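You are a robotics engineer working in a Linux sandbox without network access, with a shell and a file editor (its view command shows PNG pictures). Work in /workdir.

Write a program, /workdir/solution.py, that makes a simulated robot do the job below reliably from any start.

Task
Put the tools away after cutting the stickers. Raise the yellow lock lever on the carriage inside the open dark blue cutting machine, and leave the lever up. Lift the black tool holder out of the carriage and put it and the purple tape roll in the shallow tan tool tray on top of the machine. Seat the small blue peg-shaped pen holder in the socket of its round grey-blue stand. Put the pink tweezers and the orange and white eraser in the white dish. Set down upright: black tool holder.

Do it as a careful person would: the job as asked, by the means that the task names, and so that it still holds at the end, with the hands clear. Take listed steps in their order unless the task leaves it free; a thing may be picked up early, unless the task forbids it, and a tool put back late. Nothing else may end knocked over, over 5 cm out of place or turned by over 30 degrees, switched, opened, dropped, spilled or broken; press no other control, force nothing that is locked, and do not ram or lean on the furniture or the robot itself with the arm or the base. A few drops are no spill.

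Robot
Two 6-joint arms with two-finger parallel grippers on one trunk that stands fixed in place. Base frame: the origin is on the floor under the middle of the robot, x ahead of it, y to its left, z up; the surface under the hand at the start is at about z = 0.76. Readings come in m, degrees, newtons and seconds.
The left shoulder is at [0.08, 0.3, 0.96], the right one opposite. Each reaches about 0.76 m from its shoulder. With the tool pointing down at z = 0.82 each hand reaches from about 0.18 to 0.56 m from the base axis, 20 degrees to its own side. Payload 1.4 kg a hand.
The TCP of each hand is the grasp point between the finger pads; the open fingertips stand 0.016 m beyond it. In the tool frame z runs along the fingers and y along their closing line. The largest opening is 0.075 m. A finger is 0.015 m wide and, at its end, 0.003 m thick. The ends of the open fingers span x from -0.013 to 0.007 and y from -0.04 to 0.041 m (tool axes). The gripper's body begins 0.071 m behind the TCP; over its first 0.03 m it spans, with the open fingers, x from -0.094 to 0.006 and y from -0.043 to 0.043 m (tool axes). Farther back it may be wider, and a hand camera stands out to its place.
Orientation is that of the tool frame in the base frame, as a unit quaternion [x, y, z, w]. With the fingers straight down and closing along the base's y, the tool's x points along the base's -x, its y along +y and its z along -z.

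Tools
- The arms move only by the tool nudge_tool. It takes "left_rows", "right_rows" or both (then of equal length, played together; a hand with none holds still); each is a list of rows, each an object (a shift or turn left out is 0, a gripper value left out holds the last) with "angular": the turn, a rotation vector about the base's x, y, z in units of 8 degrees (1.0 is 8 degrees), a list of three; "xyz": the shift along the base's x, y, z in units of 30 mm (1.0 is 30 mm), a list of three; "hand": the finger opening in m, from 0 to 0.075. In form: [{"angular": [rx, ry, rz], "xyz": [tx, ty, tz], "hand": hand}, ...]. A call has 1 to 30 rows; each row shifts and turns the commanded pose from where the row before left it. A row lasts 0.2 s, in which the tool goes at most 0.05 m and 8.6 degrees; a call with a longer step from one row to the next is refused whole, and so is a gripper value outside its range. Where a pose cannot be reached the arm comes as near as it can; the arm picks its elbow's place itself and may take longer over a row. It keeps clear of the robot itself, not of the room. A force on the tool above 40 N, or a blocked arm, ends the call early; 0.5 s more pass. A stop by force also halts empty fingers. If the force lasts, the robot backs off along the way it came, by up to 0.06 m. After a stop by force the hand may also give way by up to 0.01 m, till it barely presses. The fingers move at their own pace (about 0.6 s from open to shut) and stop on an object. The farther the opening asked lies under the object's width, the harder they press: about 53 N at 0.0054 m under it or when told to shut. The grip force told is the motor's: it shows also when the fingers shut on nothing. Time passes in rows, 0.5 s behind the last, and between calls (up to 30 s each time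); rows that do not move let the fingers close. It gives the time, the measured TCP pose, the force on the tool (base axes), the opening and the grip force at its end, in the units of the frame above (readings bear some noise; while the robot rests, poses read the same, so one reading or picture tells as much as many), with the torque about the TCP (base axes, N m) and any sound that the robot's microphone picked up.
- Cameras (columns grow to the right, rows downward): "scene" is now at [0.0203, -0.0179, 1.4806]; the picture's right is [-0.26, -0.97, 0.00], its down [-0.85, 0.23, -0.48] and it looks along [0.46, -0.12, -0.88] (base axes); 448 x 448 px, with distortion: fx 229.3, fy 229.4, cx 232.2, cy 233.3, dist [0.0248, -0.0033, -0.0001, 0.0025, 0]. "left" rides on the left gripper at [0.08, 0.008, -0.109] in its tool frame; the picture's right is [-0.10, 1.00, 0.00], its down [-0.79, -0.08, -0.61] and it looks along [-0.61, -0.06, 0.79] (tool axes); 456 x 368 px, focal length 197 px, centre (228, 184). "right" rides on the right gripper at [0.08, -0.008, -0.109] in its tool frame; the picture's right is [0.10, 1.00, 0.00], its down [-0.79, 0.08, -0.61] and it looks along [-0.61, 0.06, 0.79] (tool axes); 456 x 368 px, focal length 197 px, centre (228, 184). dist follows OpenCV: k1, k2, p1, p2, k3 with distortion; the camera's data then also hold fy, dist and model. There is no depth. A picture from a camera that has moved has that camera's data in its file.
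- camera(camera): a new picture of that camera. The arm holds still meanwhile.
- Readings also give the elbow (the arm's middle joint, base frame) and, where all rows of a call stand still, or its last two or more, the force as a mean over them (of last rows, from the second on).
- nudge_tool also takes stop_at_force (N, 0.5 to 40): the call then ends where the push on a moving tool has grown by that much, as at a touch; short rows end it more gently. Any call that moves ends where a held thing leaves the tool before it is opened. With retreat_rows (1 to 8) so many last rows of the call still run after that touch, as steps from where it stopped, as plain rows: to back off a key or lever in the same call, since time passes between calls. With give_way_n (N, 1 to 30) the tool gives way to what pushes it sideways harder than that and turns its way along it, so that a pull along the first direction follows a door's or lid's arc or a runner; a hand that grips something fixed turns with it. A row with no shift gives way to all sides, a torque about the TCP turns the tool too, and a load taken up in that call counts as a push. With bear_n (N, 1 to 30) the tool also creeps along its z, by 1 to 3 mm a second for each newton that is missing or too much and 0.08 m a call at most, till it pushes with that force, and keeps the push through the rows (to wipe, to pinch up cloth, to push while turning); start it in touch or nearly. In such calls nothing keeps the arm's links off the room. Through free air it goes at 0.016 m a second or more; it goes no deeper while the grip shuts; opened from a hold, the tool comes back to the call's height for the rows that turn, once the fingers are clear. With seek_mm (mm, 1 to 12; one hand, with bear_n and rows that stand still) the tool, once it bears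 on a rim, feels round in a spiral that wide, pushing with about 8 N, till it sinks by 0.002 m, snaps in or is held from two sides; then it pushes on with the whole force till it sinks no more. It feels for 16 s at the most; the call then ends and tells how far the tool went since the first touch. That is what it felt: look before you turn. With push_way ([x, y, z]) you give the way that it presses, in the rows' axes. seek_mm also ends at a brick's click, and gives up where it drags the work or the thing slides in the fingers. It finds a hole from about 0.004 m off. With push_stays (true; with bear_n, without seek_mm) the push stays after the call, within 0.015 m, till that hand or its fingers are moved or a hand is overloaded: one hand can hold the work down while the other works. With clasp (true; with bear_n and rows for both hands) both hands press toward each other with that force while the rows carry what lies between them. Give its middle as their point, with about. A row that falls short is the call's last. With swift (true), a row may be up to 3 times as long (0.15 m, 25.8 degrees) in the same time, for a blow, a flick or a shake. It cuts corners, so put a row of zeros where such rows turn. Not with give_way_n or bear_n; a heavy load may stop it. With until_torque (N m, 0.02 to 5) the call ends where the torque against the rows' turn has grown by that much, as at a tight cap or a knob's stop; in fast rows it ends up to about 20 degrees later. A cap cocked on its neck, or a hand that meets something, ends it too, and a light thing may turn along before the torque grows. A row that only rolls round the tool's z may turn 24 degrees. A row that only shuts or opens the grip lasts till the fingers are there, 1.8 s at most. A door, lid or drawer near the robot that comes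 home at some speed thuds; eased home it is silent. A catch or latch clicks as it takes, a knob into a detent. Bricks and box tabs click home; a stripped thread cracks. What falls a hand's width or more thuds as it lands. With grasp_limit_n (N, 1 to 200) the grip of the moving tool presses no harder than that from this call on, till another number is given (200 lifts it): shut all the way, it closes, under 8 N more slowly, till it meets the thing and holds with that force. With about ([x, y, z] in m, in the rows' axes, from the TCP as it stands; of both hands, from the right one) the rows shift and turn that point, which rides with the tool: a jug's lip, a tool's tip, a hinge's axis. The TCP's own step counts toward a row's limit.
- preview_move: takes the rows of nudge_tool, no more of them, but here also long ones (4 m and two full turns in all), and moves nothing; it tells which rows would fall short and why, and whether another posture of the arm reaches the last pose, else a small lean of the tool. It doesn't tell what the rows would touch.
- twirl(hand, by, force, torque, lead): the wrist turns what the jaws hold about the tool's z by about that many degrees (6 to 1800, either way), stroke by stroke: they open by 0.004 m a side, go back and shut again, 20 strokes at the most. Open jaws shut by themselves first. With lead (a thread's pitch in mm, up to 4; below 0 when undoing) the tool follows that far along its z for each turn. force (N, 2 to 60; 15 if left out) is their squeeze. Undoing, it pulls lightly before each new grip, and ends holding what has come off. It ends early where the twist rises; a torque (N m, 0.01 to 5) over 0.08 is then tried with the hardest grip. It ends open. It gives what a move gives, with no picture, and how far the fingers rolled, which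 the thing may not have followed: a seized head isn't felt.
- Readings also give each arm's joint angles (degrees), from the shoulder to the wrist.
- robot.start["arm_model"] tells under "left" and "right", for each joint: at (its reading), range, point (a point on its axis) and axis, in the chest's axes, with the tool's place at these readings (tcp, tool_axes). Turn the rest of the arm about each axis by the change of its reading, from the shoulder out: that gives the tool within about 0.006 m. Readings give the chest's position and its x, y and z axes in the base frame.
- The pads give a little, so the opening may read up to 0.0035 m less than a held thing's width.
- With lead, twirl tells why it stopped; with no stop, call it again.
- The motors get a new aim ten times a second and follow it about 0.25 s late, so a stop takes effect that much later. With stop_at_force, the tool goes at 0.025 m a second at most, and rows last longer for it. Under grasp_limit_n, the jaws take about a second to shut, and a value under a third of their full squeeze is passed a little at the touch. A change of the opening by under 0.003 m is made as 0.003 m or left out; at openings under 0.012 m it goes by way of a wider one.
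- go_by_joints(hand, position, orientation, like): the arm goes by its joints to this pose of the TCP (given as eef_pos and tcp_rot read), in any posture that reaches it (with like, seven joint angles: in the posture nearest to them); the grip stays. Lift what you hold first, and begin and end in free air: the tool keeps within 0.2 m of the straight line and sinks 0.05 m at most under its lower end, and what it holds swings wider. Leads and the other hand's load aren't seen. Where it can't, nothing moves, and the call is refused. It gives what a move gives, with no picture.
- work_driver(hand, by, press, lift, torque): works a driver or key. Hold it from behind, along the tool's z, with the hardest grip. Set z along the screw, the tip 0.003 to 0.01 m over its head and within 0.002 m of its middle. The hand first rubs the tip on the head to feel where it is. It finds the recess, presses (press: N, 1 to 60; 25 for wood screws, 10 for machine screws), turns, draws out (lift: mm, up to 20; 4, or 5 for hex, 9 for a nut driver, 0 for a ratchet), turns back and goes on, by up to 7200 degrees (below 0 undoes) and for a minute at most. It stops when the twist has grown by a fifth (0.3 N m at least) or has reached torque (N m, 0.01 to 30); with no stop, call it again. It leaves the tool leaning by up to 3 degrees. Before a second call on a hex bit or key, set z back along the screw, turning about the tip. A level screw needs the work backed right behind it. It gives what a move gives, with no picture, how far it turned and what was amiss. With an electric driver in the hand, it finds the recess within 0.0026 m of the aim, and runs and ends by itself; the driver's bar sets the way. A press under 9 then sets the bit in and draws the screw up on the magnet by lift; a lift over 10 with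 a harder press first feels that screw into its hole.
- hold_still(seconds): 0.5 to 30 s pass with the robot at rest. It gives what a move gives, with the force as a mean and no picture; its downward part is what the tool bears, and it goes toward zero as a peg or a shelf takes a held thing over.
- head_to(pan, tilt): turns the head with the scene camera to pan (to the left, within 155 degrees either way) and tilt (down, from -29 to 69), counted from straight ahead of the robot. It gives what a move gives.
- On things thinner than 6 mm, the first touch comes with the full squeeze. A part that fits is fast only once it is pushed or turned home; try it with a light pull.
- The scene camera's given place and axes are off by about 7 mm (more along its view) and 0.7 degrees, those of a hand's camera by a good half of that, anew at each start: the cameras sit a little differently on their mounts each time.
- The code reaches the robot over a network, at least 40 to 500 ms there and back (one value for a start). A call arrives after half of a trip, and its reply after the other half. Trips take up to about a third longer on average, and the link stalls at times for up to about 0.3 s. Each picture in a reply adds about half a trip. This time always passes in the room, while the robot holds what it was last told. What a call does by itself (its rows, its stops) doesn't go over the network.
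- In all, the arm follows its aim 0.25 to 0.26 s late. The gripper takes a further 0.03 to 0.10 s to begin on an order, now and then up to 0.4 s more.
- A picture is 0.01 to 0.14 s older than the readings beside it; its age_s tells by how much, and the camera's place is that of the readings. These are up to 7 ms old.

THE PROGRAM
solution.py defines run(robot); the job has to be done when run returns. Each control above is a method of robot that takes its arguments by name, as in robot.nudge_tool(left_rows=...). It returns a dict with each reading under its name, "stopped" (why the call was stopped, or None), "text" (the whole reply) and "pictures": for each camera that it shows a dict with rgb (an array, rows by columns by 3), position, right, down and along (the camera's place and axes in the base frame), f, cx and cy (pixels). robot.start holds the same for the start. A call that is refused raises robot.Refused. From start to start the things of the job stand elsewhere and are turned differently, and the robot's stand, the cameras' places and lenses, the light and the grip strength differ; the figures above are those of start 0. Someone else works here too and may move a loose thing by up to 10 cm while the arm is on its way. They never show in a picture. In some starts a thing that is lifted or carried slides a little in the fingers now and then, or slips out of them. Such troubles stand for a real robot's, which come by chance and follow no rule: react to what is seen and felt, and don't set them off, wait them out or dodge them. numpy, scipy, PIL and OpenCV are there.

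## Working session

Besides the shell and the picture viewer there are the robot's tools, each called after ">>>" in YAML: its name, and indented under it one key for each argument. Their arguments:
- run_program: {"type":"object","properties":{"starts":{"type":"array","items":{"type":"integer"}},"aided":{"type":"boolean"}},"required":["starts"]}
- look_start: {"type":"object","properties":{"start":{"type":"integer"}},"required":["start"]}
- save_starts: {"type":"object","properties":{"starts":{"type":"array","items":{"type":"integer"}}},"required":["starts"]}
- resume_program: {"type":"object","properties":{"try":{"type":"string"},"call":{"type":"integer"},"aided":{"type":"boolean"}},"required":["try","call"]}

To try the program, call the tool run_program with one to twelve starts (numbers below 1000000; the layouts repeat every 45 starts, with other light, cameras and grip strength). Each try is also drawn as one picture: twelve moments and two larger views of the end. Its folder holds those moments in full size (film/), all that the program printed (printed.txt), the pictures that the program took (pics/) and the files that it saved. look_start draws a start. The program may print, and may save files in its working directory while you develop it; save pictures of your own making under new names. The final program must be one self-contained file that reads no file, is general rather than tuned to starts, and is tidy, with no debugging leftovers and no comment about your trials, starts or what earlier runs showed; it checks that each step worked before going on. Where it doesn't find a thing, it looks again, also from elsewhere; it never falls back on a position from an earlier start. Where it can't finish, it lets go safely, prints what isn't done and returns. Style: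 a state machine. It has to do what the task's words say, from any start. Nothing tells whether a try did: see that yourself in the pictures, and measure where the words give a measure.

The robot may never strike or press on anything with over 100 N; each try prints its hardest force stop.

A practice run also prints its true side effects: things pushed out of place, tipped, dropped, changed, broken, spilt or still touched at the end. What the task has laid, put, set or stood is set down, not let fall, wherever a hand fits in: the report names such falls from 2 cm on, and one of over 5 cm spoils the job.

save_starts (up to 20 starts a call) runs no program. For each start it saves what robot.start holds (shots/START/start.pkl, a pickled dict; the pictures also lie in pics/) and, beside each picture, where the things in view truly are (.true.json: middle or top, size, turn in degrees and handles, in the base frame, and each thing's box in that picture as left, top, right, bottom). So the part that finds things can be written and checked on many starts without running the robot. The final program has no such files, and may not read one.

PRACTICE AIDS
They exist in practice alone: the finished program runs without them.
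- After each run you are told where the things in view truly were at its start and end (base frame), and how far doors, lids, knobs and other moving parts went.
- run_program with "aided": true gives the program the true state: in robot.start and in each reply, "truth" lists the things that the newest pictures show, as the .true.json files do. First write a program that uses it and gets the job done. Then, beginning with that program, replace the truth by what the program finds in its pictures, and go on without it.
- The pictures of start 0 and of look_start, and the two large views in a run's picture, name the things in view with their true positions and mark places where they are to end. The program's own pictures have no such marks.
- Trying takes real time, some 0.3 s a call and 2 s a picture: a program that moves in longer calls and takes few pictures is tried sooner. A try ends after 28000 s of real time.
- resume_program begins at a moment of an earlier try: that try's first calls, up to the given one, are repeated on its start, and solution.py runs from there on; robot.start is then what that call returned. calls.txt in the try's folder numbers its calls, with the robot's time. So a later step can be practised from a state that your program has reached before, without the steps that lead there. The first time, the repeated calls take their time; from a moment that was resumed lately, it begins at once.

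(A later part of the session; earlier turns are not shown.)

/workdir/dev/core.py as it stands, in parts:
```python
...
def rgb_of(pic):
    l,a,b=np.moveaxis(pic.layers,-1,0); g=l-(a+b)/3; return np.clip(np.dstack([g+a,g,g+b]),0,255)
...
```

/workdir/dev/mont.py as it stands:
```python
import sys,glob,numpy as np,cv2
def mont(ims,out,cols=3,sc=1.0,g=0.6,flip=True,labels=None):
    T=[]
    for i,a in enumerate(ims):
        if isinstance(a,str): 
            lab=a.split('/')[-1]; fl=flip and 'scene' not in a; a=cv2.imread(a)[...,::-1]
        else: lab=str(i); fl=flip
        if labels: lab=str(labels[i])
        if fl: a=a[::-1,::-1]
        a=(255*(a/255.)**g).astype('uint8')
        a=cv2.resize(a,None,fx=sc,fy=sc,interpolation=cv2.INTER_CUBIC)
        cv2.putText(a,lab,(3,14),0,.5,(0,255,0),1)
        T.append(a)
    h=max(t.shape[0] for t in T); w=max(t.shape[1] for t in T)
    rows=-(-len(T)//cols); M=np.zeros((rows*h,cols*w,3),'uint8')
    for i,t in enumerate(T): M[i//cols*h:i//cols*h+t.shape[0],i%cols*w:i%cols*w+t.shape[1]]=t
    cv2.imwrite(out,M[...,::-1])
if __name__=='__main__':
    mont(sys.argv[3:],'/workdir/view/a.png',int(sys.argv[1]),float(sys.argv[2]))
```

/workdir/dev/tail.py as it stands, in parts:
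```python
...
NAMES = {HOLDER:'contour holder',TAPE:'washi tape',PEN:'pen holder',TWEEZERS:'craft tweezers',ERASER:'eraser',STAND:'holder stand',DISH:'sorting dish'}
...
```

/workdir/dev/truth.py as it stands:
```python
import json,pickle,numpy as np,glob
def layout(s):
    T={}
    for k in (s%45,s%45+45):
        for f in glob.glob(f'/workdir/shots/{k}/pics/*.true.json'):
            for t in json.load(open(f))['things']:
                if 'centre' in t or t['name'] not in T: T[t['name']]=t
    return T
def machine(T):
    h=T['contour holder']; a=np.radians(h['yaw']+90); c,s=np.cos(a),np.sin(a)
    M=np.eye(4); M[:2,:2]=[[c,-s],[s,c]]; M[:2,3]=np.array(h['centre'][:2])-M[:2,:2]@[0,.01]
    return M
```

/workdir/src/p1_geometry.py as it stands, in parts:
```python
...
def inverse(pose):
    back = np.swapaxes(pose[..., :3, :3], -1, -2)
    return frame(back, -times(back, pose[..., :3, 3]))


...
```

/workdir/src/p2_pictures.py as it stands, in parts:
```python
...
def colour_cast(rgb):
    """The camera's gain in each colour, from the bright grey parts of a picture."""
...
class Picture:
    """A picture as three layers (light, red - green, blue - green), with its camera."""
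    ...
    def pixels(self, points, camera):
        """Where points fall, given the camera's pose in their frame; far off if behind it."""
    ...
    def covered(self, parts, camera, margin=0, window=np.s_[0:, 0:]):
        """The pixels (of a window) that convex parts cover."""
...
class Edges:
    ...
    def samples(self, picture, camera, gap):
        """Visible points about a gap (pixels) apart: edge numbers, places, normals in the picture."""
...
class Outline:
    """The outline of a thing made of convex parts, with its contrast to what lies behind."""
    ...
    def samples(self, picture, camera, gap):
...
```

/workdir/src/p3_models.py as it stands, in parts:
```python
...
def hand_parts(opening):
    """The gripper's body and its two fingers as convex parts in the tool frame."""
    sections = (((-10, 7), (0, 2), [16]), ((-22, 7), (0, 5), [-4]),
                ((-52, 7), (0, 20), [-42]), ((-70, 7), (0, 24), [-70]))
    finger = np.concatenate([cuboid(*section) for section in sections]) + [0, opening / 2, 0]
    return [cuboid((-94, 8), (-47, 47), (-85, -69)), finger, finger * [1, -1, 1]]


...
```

```bash
cd /workdir; wc -l src/*; cat runs/010_start7/out.txt | cut -c1-130
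```

```text
   91 src/p1_geometry.py
  231 src/p2_pictures.py
   96 src/p3_models.py
  263 src/p4_arm.py
  183 src/p5_things.py
  259 src/p6_planning.py
  408 src/p7_job.py
 1531 total
  0    0 == prepare None
  8   25 == survey None
 10   26   saw dish 0.98 [-186 -345  780] hd 0  
 10   26   saw stand 0.86 [-237  101  775] hd 0  
 10   26   saw tape roll 0.86 [-213  425  768] hd 0  
 10   26   saw eraser 0.69 [-320 -239  766] hd -159  
 10   26   saw tweezers 0.69 [-240  -96  763] hd -98  
 10   26   saw pen holder 0.69 [-238  182  785] hd 0  
 10   26 == choose None
 10   26 == unlock lever
 12   37   travelled -15/34 [-173.9   56.6 1000. ] [-0.2 -0.6  0.2  2.1 -0.5  2.8]
 13   37   look left True 0.88 206 [-0.4  1.2  0.5 11.1  3.4 -2.2]
 14   41   travelled -20/55 [-82.3  14.5 904.2] [-0.1  0.  -0.  -0.1  0.7  2. ]
 15   41   look left True 0.99 211 [ 0.3 -0.2 -0.   1.   1.   0.2]
 18   49   look left True 0.99 235 [ 0.   0.1 -0.4 -1.  -3.  -0.5]
 18   49   carriage 0.63 24 -0.0107140095850963
 18   49 lever angle 0
 20   52   look left True 0.89 230 [ 0.  -0.  -0.  -0.  -0.4 -0.3]
 20   52   carriage 0.65 22 -0.13276599972140818
 23   55   look left True 0.89 226 [-0.1  0.  -0.1 -0.3 -0.3 -0.2]
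 23   55   carriage 0.59 20 0.20646143815937687
 26   63   heard : click
 28   66   look left True 0.99 236 [ 0.1  0.1 -0.1 -0.2 -0.6 -1. ]
 28   66   carriage 0.63 22 2.2634054437682445
 28   66 lever angle 70
 28   66 == choose lever
 28   66 == approach black tool holder
 28   66 plan left -0/62
 28   66 == extract black tool holder
 29   69   travelled -0/62 [-54.3  10.  870.7] [ 0.2  0.5 -0.2 -0.6  0.8 -3.3]
 31   70   look left True 0.95 261 [ 0.   0.1  0.1  0.7  1.8 -0.4]
 31   70   carriage 0.65 26 3.799143578854784
 33   73   look left True 0.94 254 [-0.1 -0.  -0.3 -1.  -2.3  0.6]
 33   73   carriage 0.56 19 3.526902831321831
 37   79   look left True 0.92 238 [ 0.   0.  -0.1 -0.1 -0.4 -0.2]
 38   80   closing [-0.1  0.1 -0.1  0.4 -0.4 -0. ]
 39   82   closed 16.6 [-0.3 -0.  -0.   0.7 -0.9  0.3]
 40   85   lifted [ 0.3  0.2  0.   0.7  0.4 16.9]
 41   89 == carry black tool holder
 42   93   travelled -0/62 [ 53.8 160.9 967.7] [ 0.2  0.2  0.2  0.4  0.7 -3.3]
 43   93   load err [0.4 1.8 0.7] tilt est 0.3 true 1 w 16.6
 43   93   in hand 0.78 29 [ 0.2 -7.5 -0.  -2.6  0.   0.2]
 43   93   look left True 0.91 87 [-0.3 -0.1 -0.2 -2.6 -1.5  0.2]
 43   93 == set_down black tool holder
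 45   95   load err [-2.1  0.6 -0.7] tilt est 0.2 true 1 w 16.6
 45   95   in hand 0.81 30 [ 0.3  1.4 -0.  -0.5  0.1  0.2]
 45   95   look left True 0.98 124 [-0.1 -0.5  0.1  2.5  1.3  0.5]
 49  101   touch 0.002 [ 0.  -0.3 -0.2  1.3  0.5  1.1]
 50  103   touch 0.005 [-0.2 -1.   0.   1.7 -1.2  0.8]
 54  109 == check black tool holder
 55  112   travelled -15/46 [-101.8  205.3 1031.9] [ 0.1 -0.3  0.3 -1.3  0.9  1.7]
 57  114   look left True 0.79 113 [-0.   0.1  0.   0.   0.5  0.2]
 57  114   holder match 0.78 18 [-0.1 -0.6 -0.2]
 57  114 placed black tool holder True
 57  114 == survey black tool holder
 61  124   saw dish 0.97 [-184 -344  780] hd 0  err [-0.1 -0.5]
 61  124   saw stand 0.91 [-237  100  775] hd 0  err [ 2.2 -0.4]
 61  124   saw tape roll 0.81 [-215  426  768] hd 0  err [0.1 1.5]
 61  124   saw eraser 0.66 [-321 -240  766] hd -162  err [-0.9 -0.2]
 61  124   saw tweezers 0.69 [-241  -96  763] hd -92  err [-2.9 -0.1]
 61  124   saw pen holder 0.71 [-241  183  785] hd 0  err [-0.5  0.7]
 61  124 == choose black tool holder
 61  124 == approach tape roll
 61  124 plan left -20/50
 62  132   travelled -15/22 [-272.9  441.   930. ] [ 0.1 -0.1  0.2  0.8  0.5 -2.5]
 63  132   look left True 0.99 87 [-0.2 -0.   0.3 -0.4  0.9 -0.2]
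 63  132   saw tape roll 0.98 [-215  424  768] hd 0  err [ 0.5 -0.5]
 64  136   travelled -20/50 [-232.7  421.4  837.1] [ 0.3 -0.1  0.   1.1  1.2  0.5]
 66  137   look left False 0.50 51 [0. 0. 0. 0. 0. 0.]
 66  137   saw tape roll 0.99 [-218  426  768] hd 0  err [-2.6  2.5]
 66  137 == grasp tape roll
 68  139   look left False 0.55 50 [0. 0. 0. 0. 0. 0.]
 68  139   saw tape roll 0.95 [-219  427  768] hd 0  err [-3.8  3.4]
 72  146   touch 0.002 [ 0.  -0.1  0.1  0.6  1.4 -2.5]
 73  147   touch 0.005 [ 0.  -0.2 -0.1  1.6 -0.1 -3.4]
 74  148   touch 0.008 [-0.1 -0.6  0.   1.1  1.3 -3.5]
 74  148   closing [-0.1 -0.6  0.   1.1  1.3 -3.5]
 75  151   closed 44.4 [-0.  -0.9 -0.2  2.1  0.5 -3.5]
 76  154 == carry tape roll
 78  163   travelled -20/62 [ 54.9  75.5 940.9] [ 0.4  0.5 -0.  -0.1  0.3 -7. ]
 79  163   load err [-0.4  0.6 -1.1] tilt est 11.4 true 10 w 44.4
 79  163   look left True 0.97 139 [ 0.1 -0.3 -0.   0.7 -0.1 -1.3]
 79  163 == set_down tape roll
 81  167   touch 0.002 [-0.2 -0.  -0.3  0.5 -1.5 -1.6]
 82  169   touch 0.005 [-0.1 -0.7 -0.   1.8 -1.1 -2.6]
 83  170   touch 0.008 [-0.  -0.7  0.1  1.9 -0.9 -3.1]
 87  177 == check tape roll
 88  181   travelled -15/46 [-101.4  116.2 1015.1] [ 0.3  0.8 -0.1 -3.2  2.8 -2.7]
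 89  181   look left True 0.78 139 [ 0.2  0.2  0.2 -0.9  2.  -0.1]
 89  181   holder match 0.91 21 [ 0.9 -1.   0.7]
 89  181 placed black tool holder True
 89  181 placed tape roll True
 89  181 == survey tape roll
 93  192   saw dish 0.97 [-185 -345  780] hd 0  err [-0.7 -0.6]
 93  192   saw stand 0.89 [-237   99  775] hd 0  err [ 1.7 -0.8]
 93  192   saw eraser 0.66 [-321 -241  766] hd -158  err [-0.7 -1.1]
 93  192   saw tweezers 0.70 [-241  -97  763] hd -93  err [-2.7 -0.5]
 93  192   saw pen holder 0.75 [-239  184  785] hd 0  err [1.6 1.8]
 93  192 == choose tape roll
 93  192 == approach pen holder
 93  192 plan left -30/26
 95  202   travelled -15/22 [-297.4  199.3  930. ] [-0.4 -0.6 -0.3  1.8 -0.9  2.6]
 96  202   look left True 0.98 123 [ 0.2  0.1  0.2 -0.6  1.9 -0.3]
 96  202   saw pen holder 0.78 [-240  183  785] hd 0  err [1.1 1.1]
 97  204   travelled -30/26 [-255.9  187.6  870.4] [-0.1 -0.2  0.1  1.   0.1 -0.5]
 99  206   look left True 0.93 88 [ 0.2 -0.1 -0.2 -0.  -0.3  0. ]
 99  206   saw pen holder 0.83 [-240  183  785] hd 0  err [0.7 0.9]
 99  206 == grasp pen holder
101  208   look left True 0.93 66 [ 0.1 -0.   0.2  0.5  0.9  0.2]
101  208   saw pen holder 0.87 [-241  183  785] hd 0  err [-0.2  1.3]
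104  213   closing [ 0.  -0.1 -0.   0.1  0.1 -0.5]
105  215   closed 16.6 [ 0.1 -0.1  0.   0.1  0.3 -0.6]
106  217 == carry pen holder
107  220   travelled -20/26 [-251.1  104.5  864.4] [ 0.   0.1 -0.3 -0.   0.9  0.2]
108  220   load err [-0.6 -0.3  0.2] tilt est 0.1 true 1 w 16.6
108  220   in hand 0.36 10 [ 0.1 -0.4 -0.  -0.5  0.3  3. ]
108  220   look left True 0.97 151 [ 0.2  0.1  0.2 -0.5  1.3  0.3]
108  220   saw stand 0.97 [-238  100  775] hd 0  err [0.7 0. ]
108  220 == set_down pen holder
110  223   load err [-1.1  0.8  0.1] tilt est 0.3 true 1 w 16.6
110  223   in hand 0.64 16 [ 0.5  3.4  0.  -0.1  0.4  0.8]
110  223   look left True 0.97 139 [ 0.   0.1  0.1 -0.2  0.1 -0.3]
110  223   saw stand 0.90 [-238  100  775] hd 0  err [0.6 0. ]
114  230   touch 0.002 [-0.7 -2.7 -0.1 10.  -3.5 15.5]
118  236 == check pen holder
119  238   travelled -15/22 [-285.1  111.8  930. ] [ 0.  -0.1 -0.  -0.3  0.8 -0.4]
121  240   look left True 0.96 134 [ 0.1  0.1 -0.  -0.8  0.4 -0.1]
121  240 placed pen holder False
121  240 == survey pen holder
125  252   saw dish 0.97 [-184 -344  780] hd 0  err [ 0.1 -0.3]
125  252   saw eraser 0.66 [-321 -240  766] hd -162  err [-0.8 -0.2]
125  252   saw tweezers 0.69 [-240  -99  763] hd -93  err [-2.5 -2.9]
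125  252 == choose pen holder
125  252 == approach tweezers
125  252 plan right 87/29
127  263   travelled 30/22 [-292.4 -128.9 1000. ] [ 0.3 -0.  -0.5  2.2  0.8  0.2]
128  263   look right True 0.91 156 [ 0.6 -1.  -0.7 11.3  0.2  1.2]
128  263   saw tweezers 0.83 [-238  -97  763] hd -93  err [ 0.3 -0.5]
129  267   travelled 87/29 [-248.4 -111.4  837.9] [-0.1 -0.4  0.   1.4 -0.4  1. ]
131  269   look right True 0.99 125 [-0.6  0.2  0.  -0.9  0.6 -0.2]
131  269   saw tweezers 0.77 [-238  -94  763] hd -92  err [-0.4  2.1]
131  269 == grasp tweezers
133  271   look right True 1.00 108 [-0.1 -0.   0.  -0.3 -0.   0.1]
133  271   saw tweezers 0.78 [-238  -82  763] hd 87  err [ 0.3 13.6]
133  271 == approach tweezers
133  271 plan right 87/29
134  277   travelled 30/22 [-289.6 -112.4  930. ] [-0.3  0.3  0.2 -2.1  0.1 -1.2]
136  279   look right True 0.97 152 [ 0.1  0.1 -0.  -0.3 -0.  -0.2]
136  279   saw tweezers 0.82 [-237  -95  763] hd -93  err [0.7 0.9]
136  279 plan right 87/29
137  284   travelled 87/29 [-248.  -110.   837.9] [-0.2  0.  -0.3 -0.5 -0.7 -0.7]
139  285   look right True 1.00 126 [-0.1 -0.   0.1 -0.   0.3 -0.2]
139  285   saw tweezers 0.76 [-238  -94  763] hd -93  err [-0.1  1.9]
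139  285 == grasp tweezers
141  288   look right True 1.00 106 [-0.  -0.  -0.3  1.1 -1.9 -0. ]
141  288   saw tweezers 0.76 [-237  -80  763] hd -93  err [ 0.8 16.1]
141  288 == approach tweezers
141  288 plan right 87/29
142  293   travelled 30/22 [-289.2 -109.9  930. ] [-0.2  0.5  0.2 -1.2 -0.5 -0.4]
144  295   look right True 0.98 155 [ 0.   0.1 -0.1 -0.1  0.  -0.6]
144  295   saw tweezers 0.84 [-238  -96  763] hd -93  err [ 0.4 -0.2]
144  295 plan right 87/29
145  300   travelled 87/29 [-248.2 -111.1  837.9] [-0.2  0.5 -0.1 -1.3 -0.9 -2.2]
147  301   look right True 0.98 124 [-0.  -0.   0.1 -0.3  0.5  0.1]
147  301   saw tweezers 0.76 [-238  -94  763] hd -93  err [-0.1  2.3]
147  301 == grasp tweezers
149  304   look right True 1.00 109 [-0.  -0.1 -0.2  1.3 -2.   0. ]
149  304   saw tweezers 0.77 [-237  -80  763] hd 87  err [ 0.7 16.1]
149  304 == approach tweezers
149  304 plan right 87/29
150  309   travelled 30/22 [-289.2 -109.9  930. ] [-0.3  0.4 -0.1 -1.9 -0.6 -0.5]
152  312   look right True 0.97 154 [-0.   0.   0.1 -0.5  0.3 -0.1]
152  312   saw tweezers 0.83 [-237  -97  763] hd -93  err [ 0.8 -0.7]
152  312 plan right 87/29
153  316   travelled 87/29 [-247.9 -111.6  837.9] [ 0.1 -0.1  0.2 -0.9 -0.2 -1.7]
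155  318   look right True 0.99 125 [-0.  -0.   0.1 -0.3  0.7 -0.1]
155  318   saw tweezers 0.76 [-238  -94  763] hd -93  err [-0.  2.]
155  318 == grasp tweezers
157  320   look right True 0.99 106 [ 0.  -0.1 -0.3  1.5 -2.   0.2]
157  320   saw tweezers 0.76 [-237  -81  763] hd -93  err [ 0.6 14.6]
157  320 == approach tweezers
157  320 plan right 87/29
158  326   travelled 30/22 [-289.3 -111.4  930. ] [-0.4  0.3 -0.1 -2.6 -0.8 -0.3]
160  328   look right True 0.97 151 [ 0.1  0.1  0.  -0.5  0.7 -0.1]
160  328   saw tweezers 0.83 [-237  -97  763] hd -93  err [ 0.6 -1.3]
160  328 plan right 87/29
161  332   travelled 87/29 [-248.1 -112.2  837.9] [-0.3 -0.2 -0.3 -0.7  0.  -0.1]
163  334   look right True 0.98 123 [-0.1  0.   0.  -0.5  1.   0.2]
163  334   saw tweezers 0.76 [-238  -94  763] hd -93  err [-0.   2.3]
163  334 == grasp tweezers
165  336   look right True 1.00 106 [-0.1 -0.  -0.2  1.1 -2.1 -0.1]
165  336   saw tweezers 0.77 [-237  -79  763] hd 87  err [ 0.9 16.6]
165  336 == approach tweezers
165  336 plan right 87/29
166  342   travelled 30/22 [-289.1 -109.4  930. ] [-0.3  0.4  0.1 -2.4 -0.5 -0.1]
168  344   look right True 0.97 153 [ 0.1  0.1 -0.  -0.6  0.5 -0.3]
168  344   saw tweezers 0.82 [-238  -96  763] hd -93  err [ 0.5 -0.4]
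168  344 plan right 87/29
169  348   travelled 87/29 [-248.2 -111.3  837.9] [-0.5  0.5  0.1 -2.7 -2.4 -4.1]
171  350   look right True 0.98 124 [-0.1 -0.1  0.2 -0.5  1.1 -0. ]
171  350   saw tweezers 0.77 [-238  -93  763] hd -93  err [-0.1  3.3]
171  350 == grasp tweezers
173  352   look right True 1.00 107 [ 0.  -0.  -0.3  1.2 -1.7  0.1]
173  352   saw tweezers 0.78 [-238  -83  763] hd 87  err [ 0.2 12.8]
173  352 == approach tweezers
173  352 plan right 87/29
174  358   travelled 30/22 [-289.8 -113.2  930. ] [-0.   0.4 -0.  -1.4 -2.  -0.9]
176  360   look right True 0.97 152 [-0.   0.   0.  -0.3  0.4 -0.3]
176  360   saw tweezers 0.83 [-238  -96  763] hd -93  err [ 0.4 -0.2]
176  360 plan right 87/29
177  364   travelled 87/29 [-248.2 -111.1  837.9] [-0.1 -0.2 -0.   0.3 -0.  -0. ]
179  366   look right True 1.00 126 [ 0.  -0.   0.2 -0.7  1.2  0.3]
179  366   saw tweezers 0.76 [-238  -94  763] hd -93  err [-0.2  1.8]
179  366 == grasp tweezers
181  368   look right True 0.99 104 [-0.1 -0.  -0.2  0.9 -1.5  0. ]
181  368   saw tweezers 0.78 [-238  -82  763] hd 87  err [ 0.4 14. ]
181  368 == approach tweezers
181  368 plan right 87/29
182  374   travelled 30/22 [-289.5 -112.   930. ] [-0.7  0.9  0.1 -2.7 -1.7 -3. ]
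184  376   look right True 0.97 150 [ 0.1  0.1  0.1 -0.4  0.4 -0.3]
184  376   saw tweezers 0.81 [-238  -96  763] hd -93  err [ 0.4 -0.1]
184  376 plan right 87/29
185  380   travelled 87/29 [-248.3 -111.1  837.9] [-0.1  0.3 -0.3 -1.7 -1.1 -1.5]
187  382   look right True 0.99 123 [ 0.  -0.1  0.2 -0.3  0.7  0.3]
187  382   saw tweezers 0.78 [-238  -93  763] hd -93  err [-0.1  2.5]
187  382 == grasp tweezers
189  384   look right True 1.00 105 [-0.   0.  -0.3  1.  -1.8  0. ]
189  384   saw tweezers 0.78 [-238  -81  763] hd -93  err [ 0.4 14.6]
189  384 == approach tweezers
189  384 plan right 87/29
190  390   travelled 30/22 [-289.6 -111.4  930. ] [-0.1  0.2 -0.  -1.1 -0.2 -0.2]
192  391   look right True 0.96 152 [-0.   0.1  0.1 -0.4  0.3 -0.3]
192  391   saw tweezers 0.85 [-238  -96  763] hd -93  err [0.3 0.2]
193  396   travelled 87/29 [-248.4 -110.8  837.9] [ 0.  -0.  -0.2 -0.8  0.3 -0.3]
195  397   look right True 0.99 124 [ 0.  -0.   0.2 -0.7  1.2  0.2]
195  397   saw tweezers 0.75 [-238  -94  763] hd -93  err [0.  2.5]
195  397 == grasp tweezers
197  400   look right True 1.00 107 [-0.1 -0.  -0.2  0.8 -1.3 -0.1]
197  400   saw tweezers 0.76 [-237  -80  763] hd 87  err [ 0.6 15.7]
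197  400 == approach tweezers
197  400 plan right 87/29
198  405   travelled 30/22 [-289.4 -110.3  930. ] [ 0.1  0.3  0.  -1.   0.   0.9]
200  407   look right True 0.97 155 [ 0.   0.   0.1 -0.3  0.4 -0.2]
200  407   saw tweezers 0.85 [-238  -96  763] hd -93  err [ 0.4 -0.4]
200  407 plan right 87/29
201  412   travelled 87/29 [-248.3 -111.3  837.9] [-0.1  0.7  0.  -3.2 -1.5 -3.4]
203  413   look right True 1.00 124 [-0.   0.   0.  -0.3  0.4  0. ]
203  413   saw tweezers 0.76 [-238  -94  763] hd -92  err [-0.4  2.5]
203  413 == grasp tweezers
205  416   look right True 0.99 106 [-0.  -0.  -0.2  0.8 -1.3  0. ]
205  416   saw tweezers 0.79 [-237  -80  763] hd 87  err [ 0.5 15.6]
205  416 == approach tweezers
205  416 plan right 87/29
206  421   travelled 30/22 [-289.4 -110.4  930. ] [-0.2  0.4  0.1 -1.6 -0.4 -0.1]
208  422   look right True 0.96 152 [ 0.1  0.1  0.1 -0.4  0.4 -0.4]
208  422   saw tweezers 0.82 [-238  -97  763] hd -93  err [ 0.5 -0.8]
208  422 plan right 87/29
209  427   travelled 87/29 [-248.2 -111.7  837.9] [-0.2  0.3  0.1 -2.2  0.1 -2.1]
211  429   look right True 1.00 124 [ 0.1  0.   0.1 -0.5  1.   0.3]
211  429   saw tweezers 0.78 [-238  -93  763] hd -93  err [-0.1  2.5]
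211  429 == grasp tweezers
213  431   look right True 1.00 105 [-0.  -0.  -0.2  1.2 -1.7 -0.1]
213  431   saw tweezers 0.78 [-237  -80  763] hd -93  err [ 0.6 15.9]
213  431 == approach tweezers
213  431 plan right 87/29
214  437   travelled 30/22 [-289.4 -110.1  930. ] [-0.2  0.1 -0.1 -0.9 -0.3  0.7]
216  438   look right True 0.97 154 [-0.   0.   0.1 -0.5  0.4 -0.2]
216  438   saw tweezers 0.84 [-238  -96  763] hd -92  err [ 0.5 -0.2]
216  438 plan right 88/29
217  443   travelled 88/29 [-248.  -111.2  837.9] [-0.2  0.5  0.1 -1.9  0.  -2.5]
219  445   look right True 0.99 123 [-0.  -0.   0.1 -0.4  1.1  0.2]
219  445   saw tweezers 0.75 [-238  -94  763] hd -93  err [-0.   2.4]
219  445 == grasp tweezers
221  447   look right True 1.00 107 [-0.  -0.1 -0.1  1.2 -1.7 -0. ]
221  447   saw tweezers 0.77 [-237  -80  763] hd 87  err [ 0.6 16.1]
221  447 == approach tweezers
221  447 plan right 87/29
222  453   travelled 30/22 [-289.4 -109.9  930. ] [0.  0.  0.4 0.9 1.  0.9]
224  454   look right True 0.97 156 [ 0.1  0.  -0.  -0.4  0.3 -0.1]
224  454   saw tweezers 0.82 [-237  -97  763] hd -93  err [ 0.6 -1. ]
224  454 plan right 87/29
225  459   travelled 87/29 [-248.1 -112.   837.9] [-0.1 -0.1 -0.  -0.1  0.3 -1.3]
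227  460   look right True 0.99 124 [-0.  -0.   0.1 -0.4  1.   0.4]
227  460   saw tweezers 0.77 [-238  -94  763] hd -93  err [-0.2  2. ]
227  460 == grasp tweezers
229  463   look right True 0.99 105 [ 0.1 -0.1 -0.2  1.2 -1.8  0. ]
229  463   saw tweezers 0.77 [-237  -80  763] hd 87  err [ 0.6 15.8]
229  463 == approach tweezers
229  463 plan right 87/29
230  468   travelled 30/22 [-289.3 -110.2  930. ] [-0.2 -0.2  0.   0.4  0.9  2.4]
232  470   look right True 0.97 155 [ 0.   0.1  0.1 -0.3  0.4 -0.3]
232  470   saw tweezers 0.87 [-238  -97  763] hd -93  err [ 0.5 -0.7]
232  470 plan right 87/29
233  475   travelled 87/29 [-248.2 -111.6  837.9] [ 0.1 -0.   0.   0.4  0.3  0.5]
235  476   look right True 0.99 124 [ 0.   0.   0.1 -0.5  0.6  0.2]
235  476   saw tweezers 0.76 [-238  -93  763] hd -93  err [-0.2  2.6]
235  476 == grasp tweezers
237  479   look right True 0.99 106 [-0.   0.  -0.3  1.2 -1.4 -0.2]
237  479   saw tweezers 0.77 [-238  -81  763] hd 87  err [ 0.4 14.5]
237  479 == approach tweezers
237  479 plan right 87/29
238  484   travelled 30/22 [-289.6 -111.5  930. ] [0.2 0.1 0.1 0.6 0.4 0.5]
240  486   look right True 0.97 156 [ 0.   0.1  0.1 -0.4  0.5 -0.3]
240  486   saw tweezers 0.83 [-238  -97  763] hd -92  err [ 0.3 -1.3]
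240  486 plan right 88/29
241  490   travelled 88/29 [-248.2 -112.2  837.9] [-0.2  0.2  0.1 -0.7  0.4 -2. ]
243  492   look right True 0.99 123 [-0.   0.   0.1 -1.   1.3  0.3]
243  492   saw tweezers 0.76 [-238  -94  763] hd -93  err [-0.2  2.3]
243  492 == grasp tweezers
245  494   look right True 1.00 107 [-0.1 -0.1 -0.2  1.4 -1.9 -0.2]
245  494   saw tweezers 0.78 [-237  -79  763] hd 87  err [ 0.7 16.7]
245  494 == approach tweezers
245  494 plan right 87/29
246  500   travelled 30/22 [-289.3 -109.3  930. ] [ 0.2 -0.1  0.   0.9  0.2  1.7]
248  503   look right True 0.97 158 [-0.1 -0.   0.2 -0.6  0.7 -0. ]
248  503   saw tweezers 0.84 [-238  -97  763] hd -93  err [ 0.5 -1. ]
248  503 plan right 87/29
249  507   travelled 87/29 [-248.2 -111.9  837.9] [ 0.   0.3 -0.  -0.3 -0.9 -1.4]
251  509   look right True 0.99 125 [ 0.1  0.   0.1 -0.8  1.3  0.2]
251  509   saw tweezers 0.75 [-238  -93  763] hd -93  err [-0.1  2.7]
251  509 == grasp tweezers
253  511   look right True 1.00 104 [-0.  -0.  -0.3  1.3 -2.1  0. ]
253  511   saw tweezers 0.78 [-237  -80  763] hd 87  err [ 0.7 15.7]
253  511 == approach tweezers
253  511 plan right 87/29
254  517   travelled 30/22 [-289.3 -110.3  930. ] [-0.1 -0.1  0.1  0.4  0.   1.9]
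256  518   look right True 0.97 156 [ 0.1  0.   0.1 -0.5  0.5 -0.1]
256  518   saw tweezers 0.84 [-238  -96  763] hd -93  err [ 0.4 -0.5]
256  518 plan right 87/29
257  523   travelled 87/29 [-248.3 -111.4  837.9] [ 0.2 -0.2  0.   1.3  0.7  1.6]
259  525   look right True 1.00 127 [-0.1 -0.   0.2 -0.7  1.2 -0.1]
259  525   saw tweezers 0.74 [-238  -94  763] hd -93  err [0.1 2.3]
259  525 == grasp tweezers
261  527   look right True 1.00 108 [ 0.  -0.1 -0.3  1.4 -1.8  0.3]
261  527   saw tweezers 0.77 [-237  -82  763] hd 87  err [ 0.6 14.4]
261  527 == approach tweezers
261  527 plan right 87/29
262  533   travelled 30/22 [-289.4 -111.6  930. ] [-0.1 -0.   0.2 -0.3  0.1  1.2]
264  534   look right True 0.97 156 [ 0.   0.   0.1 -0.3  0.3  0. ]
264  534   saw tweezers 0.82 [-238  -97  763] hd -93  err [ 0.2 -0.7]
264  534 plan right 87/29
265  539   travelled 87/29 [-248.5 -111.6  837.9] [ 0.  -0.1 -0.   0.1  0.1  0.3]
267  541   look right True 0.99 125 [-0.1 -0.   0.1 -0.5  1.1  0. ]
267  541   saw tweezers 0.76 [-238  -94  763] hd -93  err [-0.   2.2]
267  541 == grasp tweezers
269  543   look right True 1.00 107 [ 0.  -0.  -0.2  1.3 -2.  -0. ]
269  543   saw tweezers 0.77 [-237  -80  763] hd 87  err [ 0.6 16.5]
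269  543 == approach tweezers
269  543 plan right 87/29
270  549   travelled 30/22 [-289.3 -109.5  930. ] [ 0.1  0.   0.1 -0.1  0.7  1.9]
272  550   look right True 0.97 155 [-0.   0.   0.1 -0.3  0.3 -0.2]
272  550   saw tweezers 0.87 [-238  -96  763] hd -93  err [ 0.5 -0.1]
272  550 plan right 87/29
273  555   travelled 87/29 [-248.2 -111.   837.9] [-0.  -0.2  0.2  0.6 -0.3 -0.6]
275  557   look right True 0.99 124 [-0.  -0.   0.2 -0.6  1.4  0. ]
275  557   saw tweezers 0.77 [-238  -93  763] hd -93  err [0.1 2.5]
275  557 == grasp tweezers
277  559   look right True 0.98 104 [-0.1  0.  -0.2  1.2 -1.7 -0.1]
277  559   saw tweezers 0.79 [-237  -80  763] hd 87  err [ 0.7 16. ]
277  559 == approach tweezers
277  559 plan right 87/29
278  565   travelled 30/22 [-289.3 -110.   930. ] [-0.1 -0.1 -0.2 -0.2 -0.1  1.1]
280  566   look right True 0.96 154 [-0.1 -0.   0.2 -0.7  0.6 -0.2]
280  566   saw tweezers 0.83 [-238  -97  763] hd -93  err [ 0.4 -1.1]
280  566 plan right 87/29
281  571   travelled 87/29 [-248.3 -112.   837.9] [-0.2  0.2  0.  -1.1 -0.  -1.6]
283  572   look right True 1.00 126 [ 0.  -0.   0.1 -0.8  0.9  0.4]
283  572   saw tweezers 0.75 [-238  -94  763] hd -93  err [-0.1  2.3]
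283  572 == grasp tweezers
285  575   look right True 0.99 105 [-0.1 -0.  -0.2  1.4 -2.  -0.2]
285  575   saw tweezers 0.77 [-237  -80  763] hd 87  err [ 0.8 16.5]
285  575 == approach tweezers
285  575 plan right 87/29
286  580   travelled 30/22 [-289.2 -109.5  930. ] [-0.1  0.2 -0.1 -0.1 -0.6  2.6]
288  582   look right True 0.97 155 [ 0.   0.1 -0.  -0.3  0.4 -0.4]
288  582   saw tweezers 0.82 [-238  -96  763] hd -93  err [ 0.5 -0. ]
288  582 plan right 87/29
289  587   travelled 87/29 [-248.2 -111.   837.9] [-0.1  0.2 -0.2 -0.5 -0.2 -0.7]
291  588   look right True 1.00 125 [ 0.1  0.   0.2 -0.7  1.2  0.1]
291  588   saw tweezers 0.77 [-238  -94  763] hd -93  err [-0.1  1.8]
291  588 == grasp tweezers
293  591   look right True 0.99 104 [-0.  -0.  -0.3  0.9 -1.4  0.3]
293  591   saw tweezers 0.77 [-237  -81  763] hd -93  err [ 0.7 15.5]
293  591 == approach tweezers
293  591 plan right 87/29
294  596   travelled 30/22 [-289.2 -110.5  930. ] [0.2 0.2 0.  0.9 0.5 1.3]
296  598   look right True 0.97 155 [ 0.   0.   0.  -0.1  0.2 -0.3]
296  598   saw tweezers 0.83 [-238  -97  763] hd -92  err [ 0.3 -1.3]
296  598 plan right 88/29
297  602   travelled 88/29 [-248.2 -112.2  837.9] [ 0.  -0.1  0.2  0.3  0.1  1.1]
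299  604   look right True 0.99 123 [ 0.   0.   0.2 -0.9  1.   0.1]
299  604   saw tweezers 0.75 [-238  -93  763] hd -93  err [-0.1  2.8]
299  604 == grasp tweezers
301  607   look right True 1.00 109 [ 0.1 -0.  -0.2  1.4 -1.7  0.1]
301  607   saw tweezers 0.78 [-237  -80  763] hd 87  err [ 0.6 15.6]
301  607 == approach tweezers
301  607 plan right 87/29
302  612   travelled 30/22 [-289.4 -110.4  930. ] [-0.  -0.1  0.2 -0.5  0.1  1.9]
304  614   look right True 0.97 155 [ 0.   0.1  0.  -0.6  0.6 -0.3]
304  614   saw tweezers 0.84 [-238  -97  763] hd -92  err [ 0.4 -0.9]
304  614 plan right 88/29
305  619   travelled 88/29 [-248.  -111.8  837.9] [-0.   0.   0.   0.5 -0.6 -0.7]
307  620   look right True 0.98 122 [ 0.  -0.   0.1 -0.6  0.7  0.5]
307  620   saw tweezers 0.75 [-239  -94  763] hd -92  err [-0.5  2.2]
307  620 == grasp tweezers
309  623   look right True 0.99 107 [-0.1  0.  -0.2  1.2 -1.5 -0.2]
309  623   saw tweezers 0.77 [-238  -82  763] hd 87  err [ 0.4 14.4]
309  623 == approach tweezers
309  623 plan right 87/29
310  628   travelled 30/22 [-289.6 -111.6  930. ] [-0.1  0.  -0.1  0.5 -0.5  2.1]
312  630   look right True 0.97 155 [-0.   0.1  0.1 -0.4  0.3 -0.3]
312  630   saw tweezers 0.86 [-238  -97  763] hd -93  err [ 0.5 -1.2]
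312  630 plan right 87/29
313  634   travelled 87/29 [-248.3 -112.2  837.9] [ 0.1  0.2  0.1 -0.7 -0.1 -1.1]
315  636   look right True 0.99 125 [-0.  -0.   0.1 -0.6  1.2  0.1]
315  636   saw tweezers 0.76 [-238  -94  763] hd -93  err [-0.1  2. ]
315  636 == grasp tweezers
317  638   look right True 1.00 108 [ 0.  -0.1 -0.3  1.1 -1.7  0.2]
317  638   saw tweezers 0.78 [-237  -80  763] hd 87  err [ 0.5 16.2]
317  638 == approach tweezers
317  638 plan right 87/29
318  644   travelled 30/22 [-289.4 -109.8  930. ] [-0.1 -0.2  0.3  0.4 -0.3  1.6]
320  645   look right True 0.97 156 [ 0.   0.1  0.1 -0.4  0.4 -0.3]
320  645   saw tweezers 0.85 [-237  -96  763] hd -93  err [0.6 0.2]
320  645 plan right 87/29
321  650   travelled 87/29 [-248.1 -110.8  837.9] [ 0.1 -0.5  0.   1.4  1.4  0.3]
323  651   look right True 0.99 125 [-0.   0.   0.1 -0.5  0.8 -0.1]
323  651   saw tweezers 0.85 [-237  -79  763] hd -93  err [ 0.6 16.9]
323  651 plan right 87/29
324  654   travelled 87/29 [-247.9  -94.4  837.9] [-0.   0.  -0.1  0.6 -0.1  0.2]
326  655   look right True 0.98 112 [-0.  -0.  -0.2  1.  -0.9 -0. ]
326  655   saw tweezers 0.85 [-237  -77  763] hd -93  err [ 0.8 18.6]
326  655 == grasp tweezers
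328  657   look right True 1.00 103 [-0.1 -0.  -0.   0.1 -0.6 -0. ]
328  657   saw tweezers 0.85 [-237  -81  763] hd -93  err [ 0.7 15.4]
333  665   touch 0.002 [ 0.1 -0.2  0.   0.9 -0.2 -0.7]
334  667   touch 0.005 [ 0.1 -0.2  0.   0.9 -0.1 -0.7]
334  667   closing [ 0.1 -0.2  0.   0.9 -0.1 -0.7]
335  668   closed 8.9 [ 0.4 -0.1 -0.1  0.5  1.  -1. ]
336  671 == carry tweezers
337  675   travelled 40/12 [-220.2 -351.9  863.2] [ 0.2  0.  -0.  -0.3  0.5 -0.4]
338  675   load err [ 6.5  6.2 -4. ] tilt est 16.9 true 17 w 8.9
338  675   look right True 0.76 29 [ 0.2 -0.6  0.2  5.4  4.   2.3]
338  675   saw dish 0.68 [-177 -353  780] hd 0  err [ 6.7 -8.6]
338  675 == set_down tweezers
341  681   touch 0.002 [ 0.1 -0.  -0.1  0.2  0.5 -1.1]
342  683   touch 0.005 [ 0.  -0.1 -0.1 -0.3 -0.  -3.5]
343  684   touch 0.008 [ 0.  -0.1 -0.1  0.  -0.  -3.8]
347  690 == check tweezers
348  693   travelled 15/22 [-258.4 -373.3  930. ] [-0.1 -0.1 -0.1  1.1  0.2  0.1]
350  695   look right True 0.94 85 [ 0.4 -0.2  0.2  2.   1.9  0.5]
350  695 placed tweezers True
350  695 == survey tweezers
353  703   saw dish 0.96 [-184 -344  780] hd 0  err [ 0.2 -0.3]
353  703   saw eraser 0.66 [-321 -240  766] hd -162  err [-0.9 -0.3]
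353  703 == choose tweezers
353  703 == approach eraser
353  703 plan right 18/23
355  715   travelled 15/22 [-378.8 -255.8  930. ] [-0.1  0.  -0.2  0.   1.   1.2]
356  715   look right True 0.99 93 [ 0.  -0.2 -0.2  0.6 -0.8  0.6]
356  715   saw eraser 0.82 [-315 -238  766] hd -160  err [4.8 1.9]
357  718   travelled 19/23 [-326.  -241.8  839. ] [-0.   0.3 -0.2 -1.6  0.8 -1.6]
359  720   look right True 0.85 51 [ 0.  -0.1  0.1  0.5  0.4  0.6]
359  720   saw eraser 0.76 [-316 -238  766] hd -165  err [4.3 2.3]
359  720 == grasp eraser
361  722   look right False 0.55 39 [0. 0. 0. 0. 0. 0.]
361  722   saw eraser 0.76 [-315 -237  766] hd -162  err [5.  3.4]
365  729   touch 0.002 [-0.1  0.   0.  -1.6 -0.7 -2.1]
366  730   touch 0.005 [-0.2  0.3  0.1 -1.5 -0.2 -2.1]
367  732   touch 0.008 [-0.3  0.2  0.1 -1.5  0.1 -2.2]
367  732   closing [-0.3  0.2  0.1 -1.5  0.1 -2.2]
368  735   closed 21.5 [ 0.1  0.2  0.1 -0.6  0.1 -2.3]
369  737 == carry eraser
370  741   travelled 40/25/r-22 [-182.  -358.8  843.8] [-0.1  0.1 -0.1 -1.7  0.8 -0.9]
371  741   load err [ 3.   0.9 -1.1] tilt est 22.0 true 22 w 21.5
371  741   look right True 0.76 29 [ 0.4 -0.2  0.2  1.2  3.1  0.9]
371  741   saw dish 0.88 [-184 -343  780] hd 0  err [0.4 1.1]
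371  741 == set_down eraser
376  750   touch 0.002 [ 0.4 -0.   0.2  0.5  2.4 -0.1]
377  751   touch 0.005 [ 0.2 -0.5  0.3  1.9  2.1 -1.1]
381  757 == check eraser
382  760   travelled 15/22 [-225.  -375.1  930. ] [-0.1 -0.1 -0.   0.2  0.9 -0.9]
384  761   look right True 0.96 92 [ 0.2 -0.1  0.2  0.8  1.2  0.1]
384  761 placed tweezers True
384  761 placed eraser True
384  761 == survey eraser
387  769   saw dish 0.95 [-184 -345  780] hd 0  err [0.3 0.5]
387  769 == choose eraser
387  769 cpu 53
387  769 last contour holder [ 72. 159. 911.] 0
387  769 last washi tape [ 73.  69. 893.] 0
387  769 last pen holder [-228.   95.  789.] 0
387  769 last craft tweezers [-208. -359.  791.] 22
387  769 last eraser [-171. -361.  780.] 19
387  769 last holder stand [-228.   96.  775.] 0
387  769 last sorting dish [-184. -345.  781.] 0
```

View /workdir/runs/010_start7/film.png

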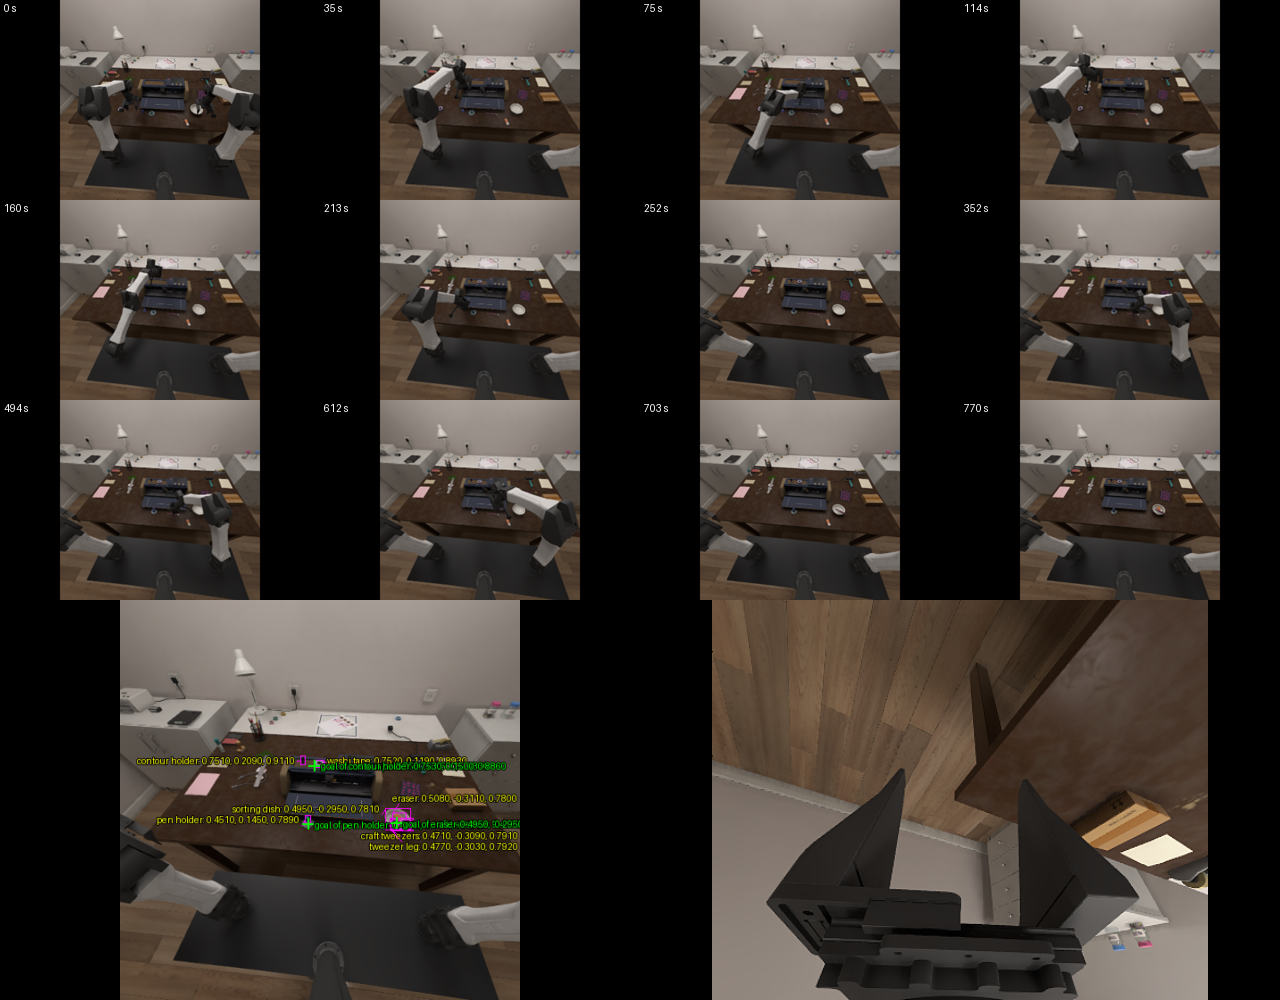

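```bash
cd /workdir; cat > dev/show.py <<'E'
from core import *
def load(run):
    L=pickle.load(open(f'/workdir/runs/{run}/log.pkl','rb')); return L
def pic_of(L,i):
    n,kw,o=L[i]; raw=o['pictures'][kw['camera']]; e=o.get('est'); p=Picture(raw,e['cast'] if e else colour_cast(raw['rgb']))
    if e: p.blind=p.covered(hand_parts(e['opening']),e['mount'],3); p.pose=e['pose']@e['mount']
    return p,e
def crop(p,c,r,size=330,pts=None,flip=True):
    k=2*r/size; a=cv2.warpAffine((255*(rgb_of(p)/255)**.6).astype('uint8'),np.array([[k,0,c[0]-r],[0,k,c[1]-r]]),(size,size),flags=cv2.INTER_CUBIC|cv2.WARP_INVERSE_MAP)
    for u in pts if pts is not None else []: cv2.circle(a,tuple(np.round((u-c+r)/k).astype(int)),1,(0,255,0),-1)
    return a[::-1,::-1].copy() if flip else a
if __name__=='__main__':
    L=load(sys.argv[1]); I=[]; lab=[]
    for a in sys.argv[3:]:
        i=int(a); p,e=pic_of(L,i); r=float(sys.argv[2]); lab.append(a)
        if r==0 or e is None: x=(255*(rgb_of(p)/255)**.6).astype('uint8'); I.append(x[::-1,::-1].copy() if e else x); continue
        pts=None; c=p.pixels(np.array([0,0,.025]),e['mount'])
        if e['load']:
            k=[k for k in NAMES if k.name==e['load'][0]][0]; cam=inverse(e['load'][1])@e['mount']; pts=p.pixels(Outline(k.all_parts,(1,0,0)).samples(p,cam,5)[1],cam); c=p.pixels(k.points.mean(0)*.6,cam)
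        I.append(crop(p,c,r,pts=pts))
    import os; os.system('rm -f /workdir/view/a.png'); mont(I,'/workdir/view/a.png',4 if float(sys.argv[2]) else 3,1,g=1,flip=False,labels=lab)
E
python dev/show.py 010_start7 55 18 28 33 37 43 45 108 110
```

```text
(no output)
```

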